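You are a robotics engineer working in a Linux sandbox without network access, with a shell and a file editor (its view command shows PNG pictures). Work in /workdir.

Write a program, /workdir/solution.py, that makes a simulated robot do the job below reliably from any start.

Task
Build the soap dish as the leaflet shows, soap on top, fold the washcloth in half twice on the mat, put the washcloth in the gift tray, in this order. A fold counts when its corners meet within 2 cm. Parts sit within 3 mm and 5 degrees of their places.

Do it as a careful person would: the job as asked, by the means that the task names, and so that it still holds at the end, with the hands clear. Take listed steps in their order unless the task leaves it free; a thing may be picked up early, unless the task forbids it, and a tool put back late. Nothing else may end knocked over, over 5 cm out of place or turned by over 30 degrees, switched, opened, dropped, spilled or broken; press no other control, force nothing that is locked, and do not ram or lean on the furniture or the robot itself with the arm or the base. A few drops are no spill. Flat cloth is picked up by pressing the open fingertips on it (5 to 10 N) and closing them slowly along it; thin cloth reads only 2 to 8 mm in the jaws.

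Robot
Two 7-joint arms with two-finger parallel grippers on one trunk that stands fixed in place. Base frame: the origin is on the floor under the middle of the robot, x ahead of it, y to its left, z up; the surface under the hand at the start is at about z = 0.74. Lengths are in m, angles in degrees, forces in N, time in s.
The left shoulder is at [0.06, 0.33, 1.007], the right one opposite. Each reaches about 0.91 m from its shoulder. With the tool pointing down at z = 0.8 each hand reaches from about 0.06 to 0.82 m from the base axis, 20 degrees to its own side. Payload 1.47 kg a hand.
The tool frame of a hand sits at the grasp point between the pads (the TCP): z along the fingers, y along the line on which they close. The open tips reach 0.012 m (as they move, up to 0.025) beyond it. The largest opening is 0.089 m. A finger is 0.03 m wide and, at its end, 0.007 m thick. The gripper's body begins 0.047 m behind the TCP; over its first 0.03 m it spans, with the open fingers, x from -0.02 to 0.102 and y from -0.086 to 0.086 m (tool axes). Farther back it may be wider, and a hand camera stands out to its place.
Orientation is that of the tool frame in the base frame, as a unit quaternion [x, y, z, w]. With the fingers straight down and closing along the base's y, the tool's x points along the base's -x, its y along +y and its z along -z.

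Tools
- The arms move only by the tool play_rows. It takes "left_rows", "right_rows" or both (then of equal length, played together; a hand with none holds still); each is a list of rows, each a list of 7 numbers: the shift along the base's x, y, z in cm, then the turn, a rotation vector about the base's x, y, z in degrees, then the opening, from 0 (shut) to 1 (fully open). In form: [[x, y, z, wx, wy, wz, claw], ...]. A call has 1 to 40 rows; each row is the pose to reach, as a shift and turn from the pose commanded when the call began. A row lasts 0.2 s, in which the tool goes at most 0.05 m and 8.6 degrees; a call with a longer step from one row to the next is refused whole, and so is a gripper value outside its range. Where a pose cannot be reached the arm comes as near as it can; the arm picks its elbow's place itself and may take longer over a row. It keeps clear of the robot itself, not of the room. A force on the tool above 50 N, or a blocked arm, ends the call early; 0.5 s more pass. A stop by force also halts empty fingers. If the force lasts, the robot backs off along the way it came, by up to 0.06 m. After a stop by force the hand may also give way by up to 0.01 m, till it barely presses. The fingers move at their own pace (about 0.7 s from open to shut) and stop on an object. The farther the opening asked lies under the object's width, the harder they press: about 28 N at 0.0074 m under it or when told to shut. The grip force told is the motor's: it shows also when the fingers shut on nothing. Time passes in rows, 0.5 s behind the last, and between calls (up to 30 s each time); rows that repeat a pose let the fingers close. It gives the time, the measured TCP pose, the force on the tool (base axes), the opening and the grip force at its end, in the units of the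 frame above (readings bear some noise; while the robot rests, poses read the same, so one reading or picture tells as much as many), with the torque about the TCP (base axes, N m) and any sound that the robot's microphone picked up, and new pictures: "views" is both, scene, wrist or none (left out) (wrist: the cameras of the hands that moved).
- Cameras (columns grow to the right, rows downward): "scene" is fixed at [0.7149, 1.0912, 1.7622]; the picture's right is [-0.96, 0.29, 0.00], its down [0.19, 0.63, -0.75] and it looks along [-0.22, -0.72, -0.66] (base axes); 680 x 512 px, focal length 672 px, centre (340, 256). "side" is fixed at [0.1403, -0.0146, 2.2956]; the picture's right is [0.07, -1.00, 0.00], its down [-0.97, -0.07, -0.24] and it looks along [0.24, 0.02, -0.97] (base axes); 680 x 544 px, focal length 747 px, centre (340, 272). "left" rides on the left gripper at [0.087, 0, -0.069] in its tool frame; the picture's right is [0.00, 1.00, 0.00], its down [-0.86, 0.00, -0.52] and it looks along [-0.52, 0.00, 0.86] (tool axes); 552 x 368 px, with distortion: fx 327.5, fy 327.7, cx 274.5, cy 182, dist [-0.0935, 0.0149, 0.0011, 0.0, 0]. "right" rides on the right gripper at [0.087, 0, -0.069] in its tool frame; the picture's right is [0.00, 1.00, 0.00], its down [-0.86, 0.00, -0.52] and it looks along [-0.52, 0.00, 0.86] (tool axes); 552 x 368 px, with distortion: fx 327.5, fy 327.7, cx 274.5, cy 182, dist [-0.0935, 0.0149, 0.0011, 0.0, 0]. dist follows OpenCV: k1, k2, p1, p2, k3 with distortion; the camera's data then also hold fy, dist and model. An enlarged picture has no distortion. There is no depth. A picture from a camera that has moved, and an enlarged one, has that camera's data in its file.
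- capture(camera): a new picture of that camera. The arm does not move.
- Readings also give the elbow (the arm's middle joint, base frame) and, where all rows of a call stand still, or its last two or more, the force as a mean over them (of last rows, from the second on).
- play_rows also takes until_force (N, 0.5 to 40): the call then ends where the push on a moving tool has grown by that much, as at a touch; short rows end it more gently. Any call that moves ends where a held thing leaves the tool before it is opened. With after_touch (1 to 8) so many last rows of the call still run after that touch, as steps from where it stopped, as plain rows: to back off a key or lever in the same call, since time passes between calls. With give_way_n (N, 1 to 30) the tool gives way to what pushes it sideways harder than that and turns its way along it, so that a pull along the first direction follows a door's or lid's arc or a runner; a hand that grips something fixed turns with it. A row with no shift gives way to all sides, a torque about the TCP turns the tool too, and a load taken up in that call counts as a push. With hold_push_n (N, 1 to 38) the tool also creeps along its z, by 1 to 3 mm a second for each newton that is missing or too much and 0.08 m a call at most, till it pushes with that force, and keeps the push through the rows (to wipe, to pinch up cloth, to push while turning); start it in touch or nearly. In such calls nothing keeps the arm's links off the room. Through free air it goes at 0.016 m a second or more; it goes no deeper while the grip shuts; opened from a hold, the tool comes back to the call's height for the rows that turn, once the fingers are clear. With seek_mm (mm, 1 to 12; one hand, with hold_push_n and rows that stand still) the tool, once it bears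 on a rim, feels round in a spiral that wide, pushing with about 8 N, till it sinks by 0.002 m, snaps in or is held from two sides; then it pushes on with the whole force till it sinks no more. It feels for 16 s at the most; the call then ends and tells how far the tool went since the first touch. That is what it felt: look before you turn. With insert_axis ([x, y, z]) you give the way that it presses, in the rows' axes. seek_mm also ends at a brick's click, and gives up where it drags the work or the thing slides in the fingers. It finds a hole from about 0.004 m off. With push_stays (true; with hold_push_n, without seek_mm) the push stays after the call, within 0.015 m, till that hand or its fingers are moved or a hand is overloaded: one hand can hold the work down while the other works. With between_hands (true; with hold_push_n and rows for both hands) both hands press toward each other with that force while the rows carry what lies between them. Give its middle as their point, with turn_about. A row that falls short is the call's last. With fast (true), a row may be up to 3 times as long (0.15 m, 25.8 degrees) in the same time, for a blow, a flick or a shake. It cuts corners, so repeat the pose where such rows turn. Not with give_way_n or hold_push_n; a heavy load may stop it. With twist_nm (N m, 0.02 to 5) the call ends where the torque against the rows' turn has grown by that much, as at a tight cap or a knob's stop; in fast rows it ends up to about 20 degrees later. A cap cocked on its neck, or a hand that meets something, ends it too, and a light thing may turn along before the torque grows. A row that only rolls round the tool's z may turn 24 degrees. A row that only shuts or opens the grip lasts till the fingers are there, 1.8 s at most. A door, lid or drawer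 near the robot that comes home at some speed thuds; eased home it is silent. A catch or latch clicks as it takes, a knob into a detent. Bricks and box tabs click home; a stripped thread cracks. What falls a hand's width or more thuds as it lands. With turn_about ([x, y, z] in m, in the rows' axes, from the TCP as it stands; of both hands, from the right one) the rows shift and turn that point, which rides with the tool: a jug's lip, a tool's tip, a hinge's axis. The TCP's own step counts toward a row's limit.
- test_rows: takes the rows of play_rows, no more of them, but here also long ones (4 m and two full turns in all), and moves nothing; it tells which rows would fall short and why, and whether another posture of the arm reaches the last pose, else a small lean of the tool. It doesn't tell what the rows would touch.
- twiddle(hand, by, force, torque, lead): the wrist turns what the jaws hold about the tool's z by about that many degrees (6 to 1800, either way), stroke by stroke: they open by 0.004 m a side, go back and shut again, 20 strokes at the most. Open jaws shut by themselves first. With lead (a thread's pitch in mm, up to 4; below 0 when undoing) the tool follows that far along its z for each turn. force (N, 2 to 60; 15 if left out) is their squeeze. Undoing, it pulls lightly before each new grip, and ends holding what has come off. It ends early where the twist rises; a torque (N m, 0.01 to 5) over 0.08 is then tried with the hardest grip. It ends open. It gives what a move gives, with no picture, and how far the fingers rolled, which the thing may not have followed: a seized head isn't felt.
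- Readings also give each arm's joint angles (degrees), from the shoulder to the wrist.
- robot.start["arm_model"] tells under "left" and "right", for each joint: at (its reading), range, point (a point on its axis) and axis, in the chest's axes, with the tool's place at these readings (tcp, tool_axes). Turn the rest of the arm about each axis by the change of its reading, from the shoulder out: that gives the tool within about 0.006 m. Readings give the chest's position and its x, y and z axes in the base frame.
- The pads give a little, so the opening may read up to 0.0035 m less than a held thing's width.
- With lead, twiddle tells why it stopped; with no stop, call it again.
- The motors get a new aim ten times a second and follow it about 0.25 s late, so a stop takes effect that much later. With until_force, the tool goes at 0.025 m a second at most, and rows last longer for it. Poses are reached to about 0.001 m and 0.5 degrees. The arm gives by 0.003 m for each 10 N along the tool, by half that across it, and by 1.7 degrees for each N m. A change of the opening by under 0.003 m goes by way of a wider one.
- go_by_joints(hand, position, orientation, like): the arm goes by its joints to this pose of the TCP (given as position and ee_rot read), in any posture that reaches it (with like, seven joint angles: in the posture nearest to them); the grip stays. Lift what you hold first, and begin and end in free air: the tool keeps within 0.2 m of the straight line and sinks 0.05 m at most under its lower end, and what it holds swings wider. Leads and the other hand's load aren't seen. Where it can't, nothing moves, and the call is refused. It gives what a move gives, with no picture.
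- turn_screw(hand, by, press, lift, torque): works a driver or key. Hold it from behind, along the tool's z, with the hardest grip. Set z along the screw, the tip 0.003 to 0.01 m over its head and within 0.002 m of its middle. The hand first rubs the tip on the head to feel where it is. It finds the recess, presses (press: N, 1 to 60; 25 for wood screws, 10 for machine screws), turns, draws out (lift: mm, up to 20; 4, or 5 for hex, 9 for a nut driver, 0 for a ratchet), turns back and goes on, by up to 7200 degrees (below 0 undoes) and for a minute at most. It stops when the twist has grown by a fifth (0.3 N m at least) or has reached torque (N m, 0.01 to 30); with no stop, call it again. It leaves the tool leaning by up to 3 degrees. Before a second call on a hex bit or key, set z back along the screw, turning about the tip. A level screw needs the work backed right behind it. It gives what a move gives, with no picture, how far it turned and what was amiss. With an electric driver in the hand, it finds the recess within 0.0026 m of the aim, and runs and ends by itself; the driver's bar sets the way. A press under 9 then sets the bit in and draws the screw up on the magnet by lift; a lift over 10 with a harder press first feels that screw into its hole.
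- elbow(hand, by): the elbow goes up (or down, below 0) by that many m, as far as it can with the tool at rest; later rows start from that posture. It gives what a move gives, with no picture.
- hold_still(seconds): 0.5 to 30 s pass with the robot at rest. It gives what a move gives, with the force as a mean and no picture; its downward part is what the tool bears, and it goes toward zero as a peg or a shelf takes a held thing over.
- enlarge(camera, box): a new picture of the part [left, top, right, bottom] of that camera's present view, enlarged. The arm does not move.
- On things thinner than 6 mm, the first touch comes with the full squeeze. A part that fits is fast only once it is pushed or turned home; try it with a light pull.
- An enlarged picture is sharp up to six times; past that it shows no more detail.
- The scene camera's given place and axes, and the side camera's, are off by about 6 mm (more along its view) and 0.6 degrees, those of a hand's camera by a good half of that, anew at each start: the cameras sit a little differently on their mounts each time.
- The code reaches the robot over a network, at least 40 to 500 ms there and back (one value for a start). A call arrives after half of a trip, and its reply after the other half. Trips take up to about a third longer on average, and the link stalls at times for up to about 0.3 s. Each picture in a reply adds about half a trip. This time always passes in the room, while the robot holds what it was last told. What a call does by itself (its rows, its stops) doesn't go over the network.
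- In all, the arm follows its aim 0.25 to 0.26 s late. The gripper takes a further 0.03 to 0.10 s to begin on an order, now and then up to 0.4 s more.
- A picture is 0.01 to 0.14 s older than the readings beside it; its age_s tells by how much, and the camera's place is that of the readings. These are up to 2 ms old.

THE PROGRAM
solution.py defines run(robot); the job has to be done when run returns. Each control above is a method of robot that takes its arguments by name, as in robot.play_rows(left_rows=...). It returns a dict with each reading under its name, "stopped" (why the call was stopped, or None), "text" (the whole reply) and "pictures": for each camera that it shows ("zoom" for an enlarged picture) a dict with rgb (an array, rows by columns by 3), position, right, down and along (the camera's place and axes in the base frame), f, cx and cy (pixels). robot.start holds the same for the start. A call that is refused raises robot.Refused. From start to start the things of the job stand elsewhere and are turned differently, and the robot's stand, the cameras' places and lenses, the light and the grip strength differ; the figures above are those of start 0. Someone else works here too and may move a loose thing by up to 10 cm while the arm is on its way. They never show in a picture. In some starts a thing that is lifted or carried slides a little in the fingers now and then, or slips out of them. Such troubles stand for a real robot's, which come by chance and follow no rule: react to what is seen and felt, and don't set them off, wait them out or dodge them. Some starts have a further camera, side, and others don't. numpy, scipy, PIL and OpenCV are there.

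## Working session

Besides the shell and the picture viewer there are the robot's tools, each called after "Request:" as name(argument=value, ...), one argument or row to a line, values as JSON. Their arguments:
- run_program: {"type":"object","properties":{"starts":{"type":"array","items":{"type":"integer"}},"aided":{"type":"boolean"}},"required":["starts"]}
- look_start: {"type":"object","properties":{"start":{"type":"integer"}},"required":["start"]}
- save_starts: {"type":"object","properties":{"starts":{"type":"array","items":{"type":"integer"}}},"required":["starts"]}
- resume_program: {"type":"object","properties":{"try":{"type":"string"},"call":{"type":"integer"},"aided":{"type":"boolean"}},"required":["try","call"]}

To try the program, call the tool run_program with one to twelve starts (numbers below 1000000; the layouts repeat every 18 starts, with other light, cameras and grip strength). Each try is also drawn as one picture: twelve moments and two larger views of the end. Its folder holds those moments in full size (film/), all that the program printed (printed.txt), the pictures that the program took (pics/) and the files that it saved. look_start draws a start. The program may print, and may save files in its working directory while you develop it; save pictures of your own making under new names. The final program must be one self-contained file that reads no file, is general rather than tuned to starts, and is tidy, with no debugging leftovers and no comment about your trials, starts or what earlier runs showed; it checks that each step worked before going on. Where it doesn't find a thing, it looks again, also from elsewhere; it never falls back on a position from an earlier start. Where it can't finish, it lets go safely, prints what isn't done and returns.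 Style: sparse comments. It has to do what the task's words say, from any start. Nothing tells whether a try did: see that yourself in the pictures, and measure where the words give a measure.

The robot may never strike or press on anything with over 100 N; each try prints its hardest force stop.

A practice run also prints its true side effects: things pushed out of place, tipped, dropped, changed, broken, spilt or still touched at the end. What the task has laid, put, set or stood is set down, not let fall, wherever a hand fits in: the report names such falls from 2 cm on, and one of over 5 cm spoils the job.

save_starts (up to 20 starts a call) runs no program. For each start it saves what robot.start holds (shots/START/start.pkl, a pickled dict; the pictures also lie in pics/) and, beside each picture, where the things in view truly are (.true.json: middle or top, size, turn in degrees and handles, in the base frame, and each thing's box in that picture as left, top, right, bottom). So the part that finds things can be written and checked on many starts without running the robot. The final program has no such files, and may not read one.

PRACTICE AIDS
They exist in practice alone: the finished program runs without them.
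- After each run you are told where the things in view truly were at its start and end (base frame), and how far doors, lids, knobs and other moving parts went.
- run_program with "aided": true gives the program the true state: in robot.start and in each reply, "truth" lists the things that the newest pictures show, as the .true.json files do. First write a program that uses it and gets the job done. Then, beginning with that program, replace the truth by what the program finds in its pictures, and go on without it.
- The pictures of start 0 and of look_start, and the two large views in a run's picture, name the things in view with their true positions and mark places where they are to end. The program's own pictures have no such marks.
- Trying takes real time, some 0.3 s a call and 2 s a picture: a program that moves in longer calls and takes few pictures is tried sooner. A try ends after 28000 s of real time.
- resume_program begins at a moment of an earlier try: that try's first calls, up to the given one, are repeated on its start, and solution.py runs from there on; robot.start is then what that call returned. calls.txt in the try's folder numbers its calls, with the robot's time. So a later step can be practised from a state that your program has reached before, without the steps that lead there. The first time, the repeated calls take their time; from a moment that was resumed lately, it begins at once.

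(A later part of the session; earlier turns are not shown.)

```bash
cd /workdir && cat src/50_dish.py; cat exp/dev.py exp/d1.py build.py w/lib.py w/ed.py w/pics.py
```

```text
# ---------------------------------------------------------------- the soap dish

SLAT_RIM, TIPPED_RIM = (rim(rectangle(size), spacing=0.0015) for size in (SLAT, TIPPED_SLAT))
CARRY_Z = 0.781
PITCHES = (0, -8, 8, -16, 16, -22, 22, -30, -38)
SLAT_GRIP, TIPPED_GRIP, SOAP_GRIP = 0.0085, 0.007, 0.02


def grip_pose(spot, yaw, pitch, depth, width=None):
    """Fingertips that deep under the spot, pitched in their own plane."""
    pose = Pose(spot.p - UP * (depth - 0.011 * abs(math.sin(math.radians(pitch)))), yaw, tuple(heading(yaw) * pitch), width)
    return pose.shifted(-0.025 * pose.axes[:, 2])


def held_rim(size, spacing):
    """The edges of a held box that the hand's camera sees; its x points away from the camera."""
    edges = rim(rectangle(size), spacing=spacing)
    ends = np.abs(edges[:, 3]) > 0.5
    foot = edges[edges[:, 3] < -0.5] * [1, 1, 1, -1, 1, 1] - [0, 0, size[2], 0, 0, 0]
    return np.r_[edges[ends], edges[~ends][::5], foot]


@dataclass
class Load:
    """A box in the fingers: the middle of its top face and its axes, in the tool's frame."""
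    size: tuple
    p: np.ndarray
    axes: np.ndarray

    @staticmethod
    def taken(size, spot, pose):
        p = (spot.p - pose.p) @ pose.axes
        return Load(size, p * [1, 0, 1], pose.axes.T @ Spot(spot.p, pose.yaw).frame[1])

    def frame(self, pose):
        return pose.p + pose.axes @ self.p, pose.axes @ self.axes

    def spot(self, pose):
        p, axes = self.frame(pose)
        return Spot(p, bearing(axes[:, 0]))

    def pose_at(self, spot, roll=0):
        axes = spot.frame[1] @ Rotation.from_euler("x", roll, degrees=True).as_matrix() @ self.axes.T
        return Pose.of(spot.p - axes @ self.p, Rotation.from_matrix(axes))

    def slid(self, x=0.0, y=0.0, z=0.0, pitch=0.0):
        return Load(self.size, self.p + self.axes @ [x, y, z], self.axes @ Rotation.from_euler("y", pitch, degrees=True).as_matrix())

    def seen(self, view, pose, shape):
        """Where the box is in the fingers now."""
        def merit(x, z, pitch):
            doubt = 1 - 0.02 * math.hypot(x / 0.002, z / 0.001, pitch / 1.5)
            return doubt * edge_score(view, shape, self.slid(x, 0, z, pitch).frame(pose))

        x, z, pitch = max(itertools.product(np.arange(-0.012, 0.0121, 0.001), np.arange(-0.008, 0.003, 0.002), range(-12, 13, 3)),
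                          key=lambda slide: merit(*slide))
        rough = self.slid(x, 0, z, pitch)
        slide, support = fit_edges([view], shape, lambda *s: rough.slid(*s).frame(pose), [0.003, 0.001, 0.0007, 1.0], reaches=(4, 2.5, 2))
        note("held", np.round([x * 1000, z * 1000, pitch], 1), np.round(slide * [1000, 1000, 1000, 1], 2), round(support, 2))  # DEV
        return rough.slid(*slide) if support > 0.45 else self


class DishBuilder(Workplace):
    def __init__(self, robot):
        super().__init__(robot)
        self.dish = None
        self.filled = set()
        self.slats = []
        self.cloth_points = np.zeros((0, 2))

    def pocket(self, k):
        return Spot(self.dish.point(POCKETS[k], 0, SLAT[2] - POCKET_DEPTH), self.dish.yaw + 90)

    def soap_place(self):
        return Spot(self.dish.point(0, 0, SLAT[2] - POCKET_DEPTH + SOAP[2]), self.dish.yaw)

    def floor_under(self, xy):
        if self.tray.outside(xy, TRAY) < 0:
            return self.dish.p[2] - DISH[2]
        return float(np.interp(self.mat.outside(xy, MAT), [-0.02, 0.02], [MAT_Z, TABLE_Z]))

    def refit_dish(self, view, span=0.004, hidden_by=()):
        boxes = [(self.pocket(k), SLAT) for k in self.filled]
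        tops = [rim(rectangle(SLAT[1::-1], (POCKETS[k], 0)), SLAT[2] - POCKET_DEPTH, 0.004) for k in self.filled]
        shape = in_sight(view, np.concatenate([in_sight(view, DISH_RIM, self.dish, boxes), *tops]), self.dish, hidden_by)
        dish = refine(view, shape, self.dish, span, span * 400, 1e-5)
        note("dish", dish)  # DEV
        if dish.score < 0.45:
            raise Failed("the dish is not where it was")
        self.dish = dish

    def slat_in(self, view, k):
        """Whether a slat lies in that pocket, as far as the picture shows."""
        slat, _ = fit_spot([view], SLAT_RIM, self.pocket(k), reaches=(3, 2))
        top, gap = (np.median(view.sample(view.log[..., 1], view.project(
            [[self.pocket(k).point(x, y) for x in np.linspace(-0.03, 0.03, 15) for y in ys]]))) for ys in ((-0.003, 0.003), (-0.013, 0.013)))
        note("slat_in", k, round(slat.score, 2), round(dist(slat.p, self.pocket(k).p) * 1000, 1), round(float(top - gap), 2))  # DEV
        return slat.score > 0.55 and dist(slat.p, self.pocket(k).p) < 0.002 and top > gap + 0.08

    def inspect_dish(self):
        view = self.look("right", self.dish.p, 0.24)
        self.refit_dish(view, 0.015)
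        self.filled = {k for k in range(len(POCKETS)) if self.slat_in(view, k)}
        return view

    def locate_dish(self, views=()):
        self.locate_tray(views)
        guess = dish_in(self.tray)
        if self.dish:
            self.dish = replace(guess, p=at(guess.p, self.dish.p[2]), yaw=self.dish.yaw + wrap(guess.yaw - self.dish.yaw, 180))
            self.inspect_dish()
        else:
            self.dish = self.calibrate("right", self.round_views("right", guess, 0.865), DISH_RIM, guess, 0.008, 0.022)
            if not self.dish:
                raise Failed("the dish is not in its compartment")

    def note_slats(self, view):
        """Replaces what was known of the slats and the cloth by what this view shows."""
        found = find_slats(view, self.mat, self.tray, self.mat.p, (0.3, 0.62), 0.0025)
        ends = [np.array([s.point(0.05), s.point(-0.05)]) for s in self.slats]
        self.slats = [s for s, e in zip(self.slats, ends) if not view.sees(e, 12).all()]
        for slat in found:
            same = [s for s in self.slats if s.outside(slat.p, SLAT) < 0.008]
            if all(slat.score > s.score for s in same):
                self.slats = [s for s in self.slats if all(s is not q for q in same)] + [slat]
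        plan = Plan(view, self.mat.p, (0.4, 0.62), 0.755, 0.005)
        old = self.cloth_points[~view.sees(np.c_[self.cloth_points, np.full(len(self.cloth_points), plan.z)])]
        self.cloth_points = np.r_[old, plan.points[(plan.green > 0.5) & (plan.points[..., 0] > self.mat.p[0] - 0.2)][:, :2]]

    def locate_slats(self):
        self.slats = []
        for hand, offset in (("left", (-0.02, 0.33)), ("right", (-0.02, -0.05)), ("left", (-0.08, 0.15)), ("left", (0.1, 0.42)), ("right", (0, -0.35))):
            self.note_slats(self.look(hand, self.mat.point(*offset), 0.48))
            if sum(s.score > 0.75 for s in self.slats) >= len(POCKETS) - len(self.filled):
                break
        note("slats", self.slats)  # DEV

    def grips(self, hand, spot, depth, pitch):
        poses = (grip_pose(spot, spot.yaw + flip, pitch, depth) for flip in (0, 180))
        return [p for p in poses if self.feasible(hand, p) and self.feasible(hand, p.level(CRUISE))]

    def least_pitch(self, hand, spot, depth):
        return next((abs(pitch) for pitch in PITCHES if self.grips(hand, spot, depth, pitch)), 99)

    def plan_carry(self, hand, spot, target, depth, most=99):
        """Poses to take a thing up and to set it down, with the same pitch of the hand and the least turning."""
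        for pitch in (pitch for pitch in PITCHES if abs(pitch) <= most):
            pairs = list(itertools.product(self.grips(hand, spot, depth, pitch), self.grips(hand, target, depth, pitch)))
            if pairs:
                return min(pairs, key=lambda pair: abs(wrist_turn(hand, pair[0]) - wrist_turn(hand, pair[1]))
                           + 0.3 * sum(abs(wrist_turn(hand, p) - 180) for p in pair))
        return None

    def sight(self, hand, spot, grasp, depth, find):
        """Hovers over a thing until it lies where the hand expects it; gives its place and the grasp."""
        pitch = float(np.dot(grasp.lean, heading(grasp.yaw)))
        for _ in range(4):
            found = find(self.look_from(hand, grasp.raised(0.065, width=0.07)), spot)
            note("sight", spot, found)  # DEV
            if not found:
                break
            steady = dist(found.p, spot.p) < 0.015 and abs(wrap(found.yaw - spot.yaw, 180)) < 12
            spot = found
            grasp = grip_pose(spot, grasp.yaw + wrap(spot.yaw - grasp.yaw, 180), pitch, depth)
            if not self.feasible(hand, grasp):
                break
            if steady:
                return spot, grasp
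        raise Failed("a part is not where it was")

    def take(self, hand, spot, size, grasp, width):
        self.move(hand, grasp.raised(0.035, width=width), grasp.raised(0.02))
        if self.lower(hand, grasp, step=0.005) and self.pose(hand).p[2] > grasp.p[2] + 0.003:
            raise Failed("something is in the fingers' way")
        self.settle(hand, grasp, 0.001, 2)
        self.move(hand, *[replace(self.aim[hand], width=w) for w in (size[1] + 0.008, size[1] + 0.002, size[1] - 0.004, 0, 0)])
        note("took", self.opening(hand))  # DEV
        if abs(self.opening(hand) - size[1] + 0.0005) > 0.003:
            raise Failed("the grip missed")
        return Load.taken(size, spot, self.pose(hand))

    def holds(self, hand, load):
        if self.opening(hand) < load.size[1] - 0.004:
            raise Failed("a part slipped out of the fingers")

    def carry(self, hand, load, goal, **options):
        """Carries the load low over the table to that pose."""
        now = self.aim[hand]
        way = np.linspace(now.p[:2], goal.p[:2], 30)
        over_cloth = len(self.cloth_points) and np.linalg.norm(way[:, None] - self.cloth_points, axis=-1).min() < 0.045
        below = now.p[2] - load.frame(now)[0][2] + load.size[2]
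        z = max(below + (0.803 if over_cloth else CARRY_Z), goal.p[2])
        for path, more in (([now.level(z, width=None), goal.level(z)], {"step": 0.035}), ([goal, goal], {"step": 0.01, **options})):
            reply = self.move(hand, *path, **more)
            self.holds(hand, load)
            if reply["stopped"] or not self.arrived(hand, path[-1]):
                note("carry", reply["stopped"], self.pose(hand), path[-1], self.last[hand + "_joint angles"])  # DEV
                raise Failed("the arm was held up while carrying")
        return reply

    def release(self, hand, load, **options):
        self.grip({hand: load.size[1] + 0.0045}, rows=2)
        return self.move(hand, self.aim[hand].raised(0.015), self.aim[hand].raised(0.075, width=0.05), step=0.02, **options)

    def set_down(self, hand, load, spot):
        goal = load.pose_at(spot)
        self.carry(hand, load, goal.raised(0.012))
        self.lower(hand, goal.raised(-0.006), 5, 0.003)
        self.release(hand, load)

    def free_spots(self):
        """Places for a slat on the mat, clear of other things, the handiest first."""
        for x, y, yaw in itertools.product((-0.11, -0.06, 0, 0.05), (0, 0.05, 0.1, -0.05, 0.13, -0.1), (90, 45, 135, 0)):
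            spot = Spot(self.mat.point(x, y, SLAT[2]), yaw, size=SLAT)
            line = np.array([spot.point(t) for t in np.linspace(-0.044, 0.044, 7)])
            if (self.tray.outside(line, TRAY).min() > 0.045 and all(s.outside(line, SLAT).min() > 0.04 for s in self.slats)
                    and (spot.outside(self.cloth_points, SLAT) > 0.04).all()):
                yield spot

    def find_slat(self, view, near):
        """The slat nearest to that place, upright or tipped on its side."""
        found = [s for s in find_slats(view, self.mat, self.tray, near.p, 0.1, 0.0015) if dist(s.p, near.p) < 0.05]
        if not found:
            return None
        rough = min(found, key=lambda s: dist(s.p, near.p) - 0.03 * s.score)
        floor = self.floor_under(rough.p)
        upright, tipped = (replace(refine(view, shape, replace(rough, p=at(rough.p, floor + size[2])), 0.007, 6, 0.0003), size=size)
                           for shape, size in ((SLAT_RIM, SLAT), (TIPPED_RIM, TIPPED_SLAT)))
        note("upright/tipped", rough, upright, tipped)  # DEV
        slat = tipped if tipped.score > upright.score + 0.05 else upright
        return slat if slat.score > 0.4 else None

    def take_slat(self, hand, slat, grasp):
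        pads = np.array([slat.point(x + slat.local(grasp.p)[0], y * slat.size[1]) for x in (-0.015, 0, 0.015) for y in (-0.5, 0.5)])
        room = min([s.outside(pads, SLAT).min() for s in self.slats] + [abs(self.tray.outside(pads, TRAY)).min()])
        return self.take(hand, slat, slat.size, grasp, slat.size[1] + float(np.clip(room - 0.007, 0.007, 0.024)))

    def stand_up(self, hand, slat, grasp):
        """Passes a tipped slat by its ends to the other hand, which is at a right angle; gives that hand's load."""
        grasp = grasp.shifted(at(heading(grasp.yaw) * -0.022, 0))
        load = self.take_slat(hand, slat, grasp)
        taker, middle = other(hand), Spot(np.array([0.5, np.clip(self.mat.p[1], -0.1, 0.05), 0.808]), 180)
        self.carry(hand, load, load.pose_at(middle))
        self.move(hand, load.pose_at(middle, SIDE[hand] * 45), step=0.02)
        self.holds(hand, load)
        load = load.seen(self.view(hand), self.pose(hand), held_rim(TIPPED_SLAT, 0.0007))
        top, axes = load.frame(self.pose(hand))
        centre = top - axes[:, 2] * TIPPED_SLAT[2] / 2
        axes = axes @ Rotation.from_euler("x", -SIDE[hand] * 90, degrees=True).as_matrix()
        passed = Load.taken(SLAT, Spot(np.zeros(3), 180), grip_pose(Spot(np.array([-0.023, 0, 0]), 180), 180, 0, SLAT_GRIP))
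        tool = axes @ passed.axes.T
        meet = replace(Pose.of(centre + axes[:, 2] * SLAT[2] / 2 - tool @ passed.p, Rotation.from_matrix(tool)), width=0.03)
        self.travel_all({taker: meet.shifted(-0.06 * tool[:, 2])})
        if self.lower(taker, meet):
            raise Failed("the hands met badly")
        self.settle(taker, meet, 0.0007, 2)
        self.move(taker, *[replace(self.aim[taker], width=w) for w in (0.02, 0.014, 0.008, 0, 0)])
        self.holds(taker, passed)
        self.grip({hand: 0.03}, rows=2)
        self.move(hand, self.aim[hand].shifted(-0.07 * self.aim[hand].axes[:, 2]), step=0.015)
        self.travel_all({hand: self.parking(hand)})
        self.move(taker, passed.pose_at(middle), step=0.02)
        return taker, passed.seen(self.view(taker), self.pose(taker), held_rim(SLAT, 0.0007))

    def pass_on(self, hand, load, pocket):
        """Sets the slat down where the right hand can take it on to its pocket."""
        for spot in self.free_spots():
            if self.plan_carry("right", spot, pocket, SLAT_GRIP, self.least_pitch("right", pocket, SLAT_GRIP)):
                ways = [way for way in (spot, replace(spot, yaw=spot.yaw + 180)) if self.feasible(hand, load.pose_at(way))]
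                if ways:
                    self.set_down(hand, load, min(ways, key=lambda way: abs(wrist_turn(hand, load.pose_at(way)) - 180)))
                    return spot
        raise Failed("there is no room to pass a slat on")

    def fetch(self, slat, pocket):
        """Gets the slat into the right hand, by way of the mat where need be; gives the load and its heading."""
        for _ in range(4):
            plan = slat.size == SLAT and self.plan_carry("right", slat, pocket, SLAT_GRIP, self.least_pitch("right", pocket, SLAT_GRIP))
            depth = SLAT_GRIP if slat.size == SLAT else TIPPED_GRIP
            hand = "right" if plan else min(HANDS, key=lambda h: self.least_pitch(h, slat, depth) + dist(slat.p, SHOULDER[h]))
            grasps = plan or self.plan_carry(hand, slat, slat, depth)
            if not grasps:
                raise Failed("a slat is out of reach")
            size, (slat, grasp) = slat.size, self.sight(hand, slat, grasps[0], depth, self.find_slat)
            if slat.size != size:
                continue
            if plan:
                return self.take_slat(hand, slat, grasp), plan[1].yaw
            hand, load = (hand, self.take_slat(hand, slat, grasp)) if size == SLAT else self.stand_up(hand, slat, grasp)
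            slat = self.pass_on(hand, load, pocket)
        raise Failed("a slat does not get to the right hand")

    def align(self, hand, load, place, shape, gap):
        """Brings the load to that gap over its place, going by a picture of both."""
        reply = self.carry(hand, load, load.pose_at(place()).raised(gap + 0.004), views="wrist")
        view = self.view(hand, reply)
        load = load.seen(view, self.pose(hand), shape)
        self.refit_dish(view, hidden_by=[(load.spot(self.pose(hand)), load.size)])
        goal = load.pose_at(place())
        self.move(hand, goal.raised(gap + 0.003), goal.raised(gap), step=0.004)
        self.settle(hand, goal.raised(gap), 0.0003)
        return load, goal

    def seat(self, k, load, yaw):
        hand = "right"

        def place():
            return replace(self.pocket(k), yaw=yaw + wrap(self.pocket(k).yaw - yaw, 180))

        for attempt in range(4):
            load, goal = self.align(hand, load, place, held_rim(SLAT, 0.0007), POCKET_DEPTH + 0.002)
            self.lower(hand, self.aim[hand].raised(-POCKET_DEPTH - 0.005), 5, 0.002)
            note("seat", k, attempt, np.round((self.pose(hand).p - goal.p) * 1000, 1), self.force(hand))  # DEV
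            if attempt and self.pose(hand).p[2] > goal.p[2] + 0.0035:
                self.move(hand, self.aim[hand], hold_push_n=5, seek_mm=3, insert_axis=[0, 0, -1])
                note("sought", np.round((self.pose(hand).p - goal.p) * 1000, 1), self.last["text"][-250:])  # DEV
            self.holds(hand, load)
            if self.pose(hand).p[2] < goal.p[2] + 0.0035:
                view = self.view(hand, self.release(hand, load, views="wrist"))
                self.filled.add(k)
                self.refit_dish(view)
                if not self.slat_in(view, k):
                    self.filled.remove(k)
                    raise Failed("a slat does not sit in its pocket")
                return
        raise Failed("a slat does not go into its pocket")

    def add_slat(self):
        missing = [k for k in range(len(POCKETS)) if k not in self.filled]
        k = max(missing, key=lambda k: self.pocket(k).p @ unit(self.dish.p - SHOULDER["left"]))
        if not self.slats:
            self.locate_slats()
        if not self.slats:
            raise Failed("a slat is nowhere to be seen")
        likely = sorted(self.slats, key=lambda s: -s.score)[:len(missing)]
        slat = min(likely, key=lambda s: dist(s.p, self.dish.p) - min(s.score, 0.9))
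        self.slats = [s for s in self.slats if s is not slat]
        self.seat(k, *self.fetch(slat, self.pocket(k)))

    def soap_error(self):
        """How far the soap lies from its place, in m and degrees; None if it is not on the slats."""
        view = self.look("right", self.dish.p, 0.24)
        soap = find_soap(view, self.dish.p, 0.11, self.soap_place().p[2])
        if not soap or self.dish.outside(soap.p, DISH) > 0:
            return None, None
        self.refit_dish(view, 0.01, [(soap, SOAP)])
        note("soap", soap, self.dish.local(soap.p) * 1000, wrap(soap.yaw - self.dish.yaw, 180))  # DEV
        return soap, max(dist(soap.p, self.dish.p) / 0.0018, abs(wrap(soap.yaw - self.dish.yaw, 180)) / 3)

    def locate_soap(self):
        bay = self.tray.point(BIG_BAY)
        for target, height in ((bay, 0.3), (self.tray.p, 0.45), (self.mat.p, 0.45), (self.mat.point(0, -0.35), 0.5)):
            soap = find_soap(self.look("right", target, height), target, height * 0.5, self.floor_under(bay) + SOAP[2])
            if soap:
                return soap
        raise Failed("the soap is nowhere to be seen")

    def add_soap(self, soap):
        plan = self.plan_carry("right", soap, self.soap_place(), SOAP_GRIP)
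        if not plan:
            raise Failed("the soap is out of reach")
        soap, grasp = self.sight("right", soap, plan[0], SOAP_GRIP, lambda view, near: find_soap(view, near.p, 0.09, near.p[2]))
        load = self.take("right", soap, SOAP, grasp, 0.072)

        def place():
            return replace(self.soap_place(), yaw=plan[1].yaw + wrap(self.dish.yaw - plan[1].yaw, 180))

        load, goal = self.align("right", load, place, SOAP_RIM, 0.003)
        self.lower("right", self.aim["right"].raised(-0.008), 5, 0.002)
        self.grip({"right": 0.06}, rows=2)
        self.move("right", self.aim["right"].raised(0.003, width=0.07), self.aim["right"].raised(0.06, width=0.07), step=0.02)

    def let_go(self, hand):
        """Sets down whatever the hand holds, where it is, and takes the hand up."""
        if self.width[hand] < 0.005 < self.opening(hand):
            self.lower(hand, self.aim[hand].level(0.765), 5)
        self.grip({hand: max(self.width[hand], min(self.opening(hand) + 0.012, MAX_OPEN))})
        self.move(hand, self.aim[hand].level(max(self.aim[hand].p[2], CRUISE)))

    def build_dish(self):
        views = self.locate_mat()
        self.calibrate_left(views["left"])
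        lost, laid = True, False
        for _ in range(16):
            try:
                if lost:
                    self.locate_dish([] if self.tray else views["left"] + views["right"])
                    self.slats, lost = [], False
                if len(self.filled) < len(POCKETS):
                    self.add_slat()
                    continue
                soap, error = self.soap_error() if laid else (None, None)
                if soap and error < 1:
                    return
                laid = True
                self.add_soap(soap or self.locate_soap())
            except Failed as trouble:
                note("TROUBLE", trouble)  # DEV
                lost, last = True, trouble
                for hand in HANDS:
                    self.let_go(hand)
        raise last if lost else Failed("the dish does not come out right")
import time, pickle
T0=time.time(); _log=open('log.txt','a'); JOB=[None]; TRUTH={}
def _f(x):
    if isinstance(x,Spot): return f"<{x.p[0]*1000:.1f},{x.p[1]*1000:.1f},{x.p[2]*1000:.1f} y{x.yaw:.1f} s{x.score:.2f}>"
    if isinstance(x,Pose): return f"P<{x.p[0]*1000:.1f},{x.p[1]*1000:.1f},{x.p[2]*1000:.1f} y{x.yaw:.1f} l{x.lean[0]:.1f},{x.lean[1]:.1f}>"
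    if isinstance(x,(list,tuple)): return '['+' '.join(map(_f,x))+']'
    if isinstance(x,dict): return '{'+' '.join(f'{k}:{_f(v)}' for k,v in x.items())+'}'
    if isinstance(x,np.ndarray): return _f(x.tolist())
    if isinstance(x,(float,np.floating)): return f'{x:.4g}'
    return str(x)
NC=[0]
def note(*a):
    j=JOB[0]
    _log.write(f"#{NC[0]} t{j.last['time_s'] if j else 0:.0f} "+' '.join(map(_f,a))+'\n'); _log.flush()
_call=Arms.call
def _dcall(self,name,**k):
    JOB[0]=self; r=_call(self,name,**k); NC[0]+=1
    if r.get('pictures'):
        pickle.dump({k:v for k,v in r.items() if k!='pictures'}|{'mount':dict(getattr(self,'mount',{})),'cast':dict(getattr(self,'cast',{}))},open(f'r{NC[0]:03d}.pkl','wb'))
        for t in r.get('truth',[]): TRUTH[t['name']]=t
    if r.get('stopped') and 'as much as was asked' not in r['stopped']: note('STOP',r['stopped'])
    if r.get('sound') or 'thud' in r['text'] or 'heard' in r['text']: note('SOUND',[l for l in r['text'].split('\n') if 'thud' in l or 'heard' in l or 'sound' in l])
    return r
Arms.call=_dcall
def save_state(j,name='state.pkl'):
    pickle.dump({k:(vars(v) if isinstance(v,Spot) else v) for k,v in vars(j).items() if k in('mount','cast','mat','tray','dish')},open(name,'wb'))
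def load_state(j,name):
    for k,v in pickle.load(open(name,'rb')).items(): setattr(j,k,Spot(**v) if k in('mat','tray','dish') else v)
def run(robot):
    j=DishBuilder(robot)
    try:
        j.build_dish(); note('DISH DONE'); save_state(j)
    except Failed as e: note('FAILED',e)
import sys,glob
parts=[open(f).read().strip('\n') for f in sorted(glob.glob('/workdir/src/*.py'))]
final='--final' in sys.argv
parts+=[open(f).read().strip('\n') for f in sys.argv[1:] if f!='--final']
src='\n\n\n'.join(parts)+'\n'
if final: src=''.join(l for l in src.splitlines(True) if '# DEV' not in l)
compile(src,'solution.py','exec')
open('/workdir/solution.py','w').write(src)
print(len(src.splitlines()),'lines')
import glob,json,pickle,sys,os
for f in sorted(glob.glob('/workdir/src/*.py')): exec(compile(open(f).read(),f,'exec'))
note=lambda *a: None
sys.path.insert(0,'/workdir/w')
from mont import mont
def load(png):
    d=json.load(open(png[:-4]+'.json')); d['rgb']=cv2.imread(png)[...,::-1].copy(); return d
def things(s):
    th={}
    for f in sorted(glob.glob(f'/workdir/shots/{s}/pics/*.true.json')):
        for t in json.load(open(f))['things']:
            t=dict(t); t.pop('box',None); th[json.dumps(t)]=t
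    out={}
    for t in th.values(): out.setdefault(t['name'],[]).append(t)
    return out
def start(s): return pickle.load(open(f'/workdir/shots/{s}/start.pkl','rb'))
def bgr(a): return np.ascontiguousarray(a[...,::-1])
def rtruth(run):
    th={}
    for f in sorted(glob.glob(run+'/r*.pkl')):
        for t in pickle.load(open(f,'rb'))['truth']:
            t=dict(t); t.pop('box',None); th[json.dumps(t)]=t
    out={}
    for t in th.values(): out.setdefault(t['name'],[]).append(t)
    return out
def views(run,hand,mount=np.zeros(6),width=MAX_OPEN):
    P=[load(f) for f in sorted(glob.glob(f'{run}/pics/*_{hand}.png'))]; c=cast_of(P[1]['rgb'])
    return [View(p,mount,c,width) for p in P]
def draw(v,shape,frame,box=None,scale=3,col=(0,255,0),im=None):
    if im is None: im=cv2.resize(bgr(v.rgb),None,fx=scale,fy=scale,interpolation=cv2.INTER_CUBIC)
    px=(v.project(frame[0]+shape[:,:3]@frame[1].T)+.5)*scale-.5
    for p in px: cv2.circle(im,(int(p[0]*16),int(p[1]*16)),10,col,-1,cv2.LINE_AA,4)
    if box: 
        lo=np.maximum(px.min(0)-box,0).astype(int); hi=(px.max(0)+box).astype(int); return im[lo[1]:hi[1],lo[0]:hi[0]]
    return im
def sheet(ims,cols,w,out='/workdir/w/a.png',h=None):
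    h=h or int(max(i.shape[0]*w/i.shape[1] for i in ims)); cells=[]
    for i in ims:
        k=min(w/i.shape[1],h/i.shape[0]); j=cv2.resize(i,None,fx=k,fy=k,interpolation=cv2.INTER_AREA)[:h,:w]; c=np.zeros((h,w,3),np.uint8); c[:j.shape[0],:j.shape[1]]=j; cells.append(c)
    cells+=[cells[0]*0]*(-len(cells)%cols)
    cv2.imwrite(out,np.vstack([np.hstack(cells[i:i+cols]) for i in range(0,len(cells),cols)]))
def shots(run):
    """call number -> (reply, {hand: View})"""
    idx=sorted({os.path.basename(f).split('_')[0] for f in glob.glob(run+'/pics/*.png')},key=int)[1:]
    R=sorted(glob.glob(run+'/r[0-9][0-9][0-9]*.pkl'),key=lambda f:int(os.path.basename(f)[1:-4]))
    idx=idx[len(idx)-len(R):] if len(idx)>len(R) else idx
    return {int(os.path.basename(f)[1:-4]):(f,i) for f,i in zip(R,idx)}
def shot(run,n,hand=None):
    f,i=shots(run)[n]; r=pickle.load(open(f,'rb'))
    hand=hand or [h for h in HANDS if os.path.exists(f'{run}/pics/{i}_{h}.png')][0]
    p=load(f'{run}/pics/{i}_{hand}.png'); v=View(p,r['mount'][hand],r['cast'].get(hand,cast_of(p['rgb'])),r[hand+'_grip_width']); v.reply=r; v.hand=hand
    v.pose=Pose.of(r[hand+'_position'],Rotation.from_quat(r[hand+'_ee_rot']))
    return v
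def label(im,t):
    im=im.copy(); cv2.putText(im,str(t),(4,18),0,.6,(0,255,255),2); return im
def sub(p,*pairs):
    p='/workdir/src/'+p if '/' not in p else p
    s=open(p).read()
    for a,b in pairs:
        assert s.count(a)==1,(p,a,s.count(a)); s=s.replace(a,b)
    open(p,'w').write(s)
def cut(p,a,b,new):
    p='/workdir/src/'+p if '/' not in p else p
    s=open(p).read(); i=s.index(a); j=s.index(b,i) if b else len(s); open(p,'w').write(s[:i]+new+s[j:])
exec(open('/workdir/w/lib.py').read())
# pics.py run cols width n n n | a-b
run=glob.glob(f'/workdir/runs/{sys.argv[1]}')[0]; S=shots(run); N=[]
for a in sys.argv[4:]:
    N+=[n for n in S if int(a.split('-')[0])<=n<=int(a.split('-')[-1])]
ims=[label(cv2.imread(f),f"{n} {os.path.basename(f)[4:-4]}") for n in N for f in sorted(glob.glob(f'{run}/pics/{S[n][1]}_*.png'))]
sheet(ims,int(sys.argv[2]),int(sys.argv[3]))
```

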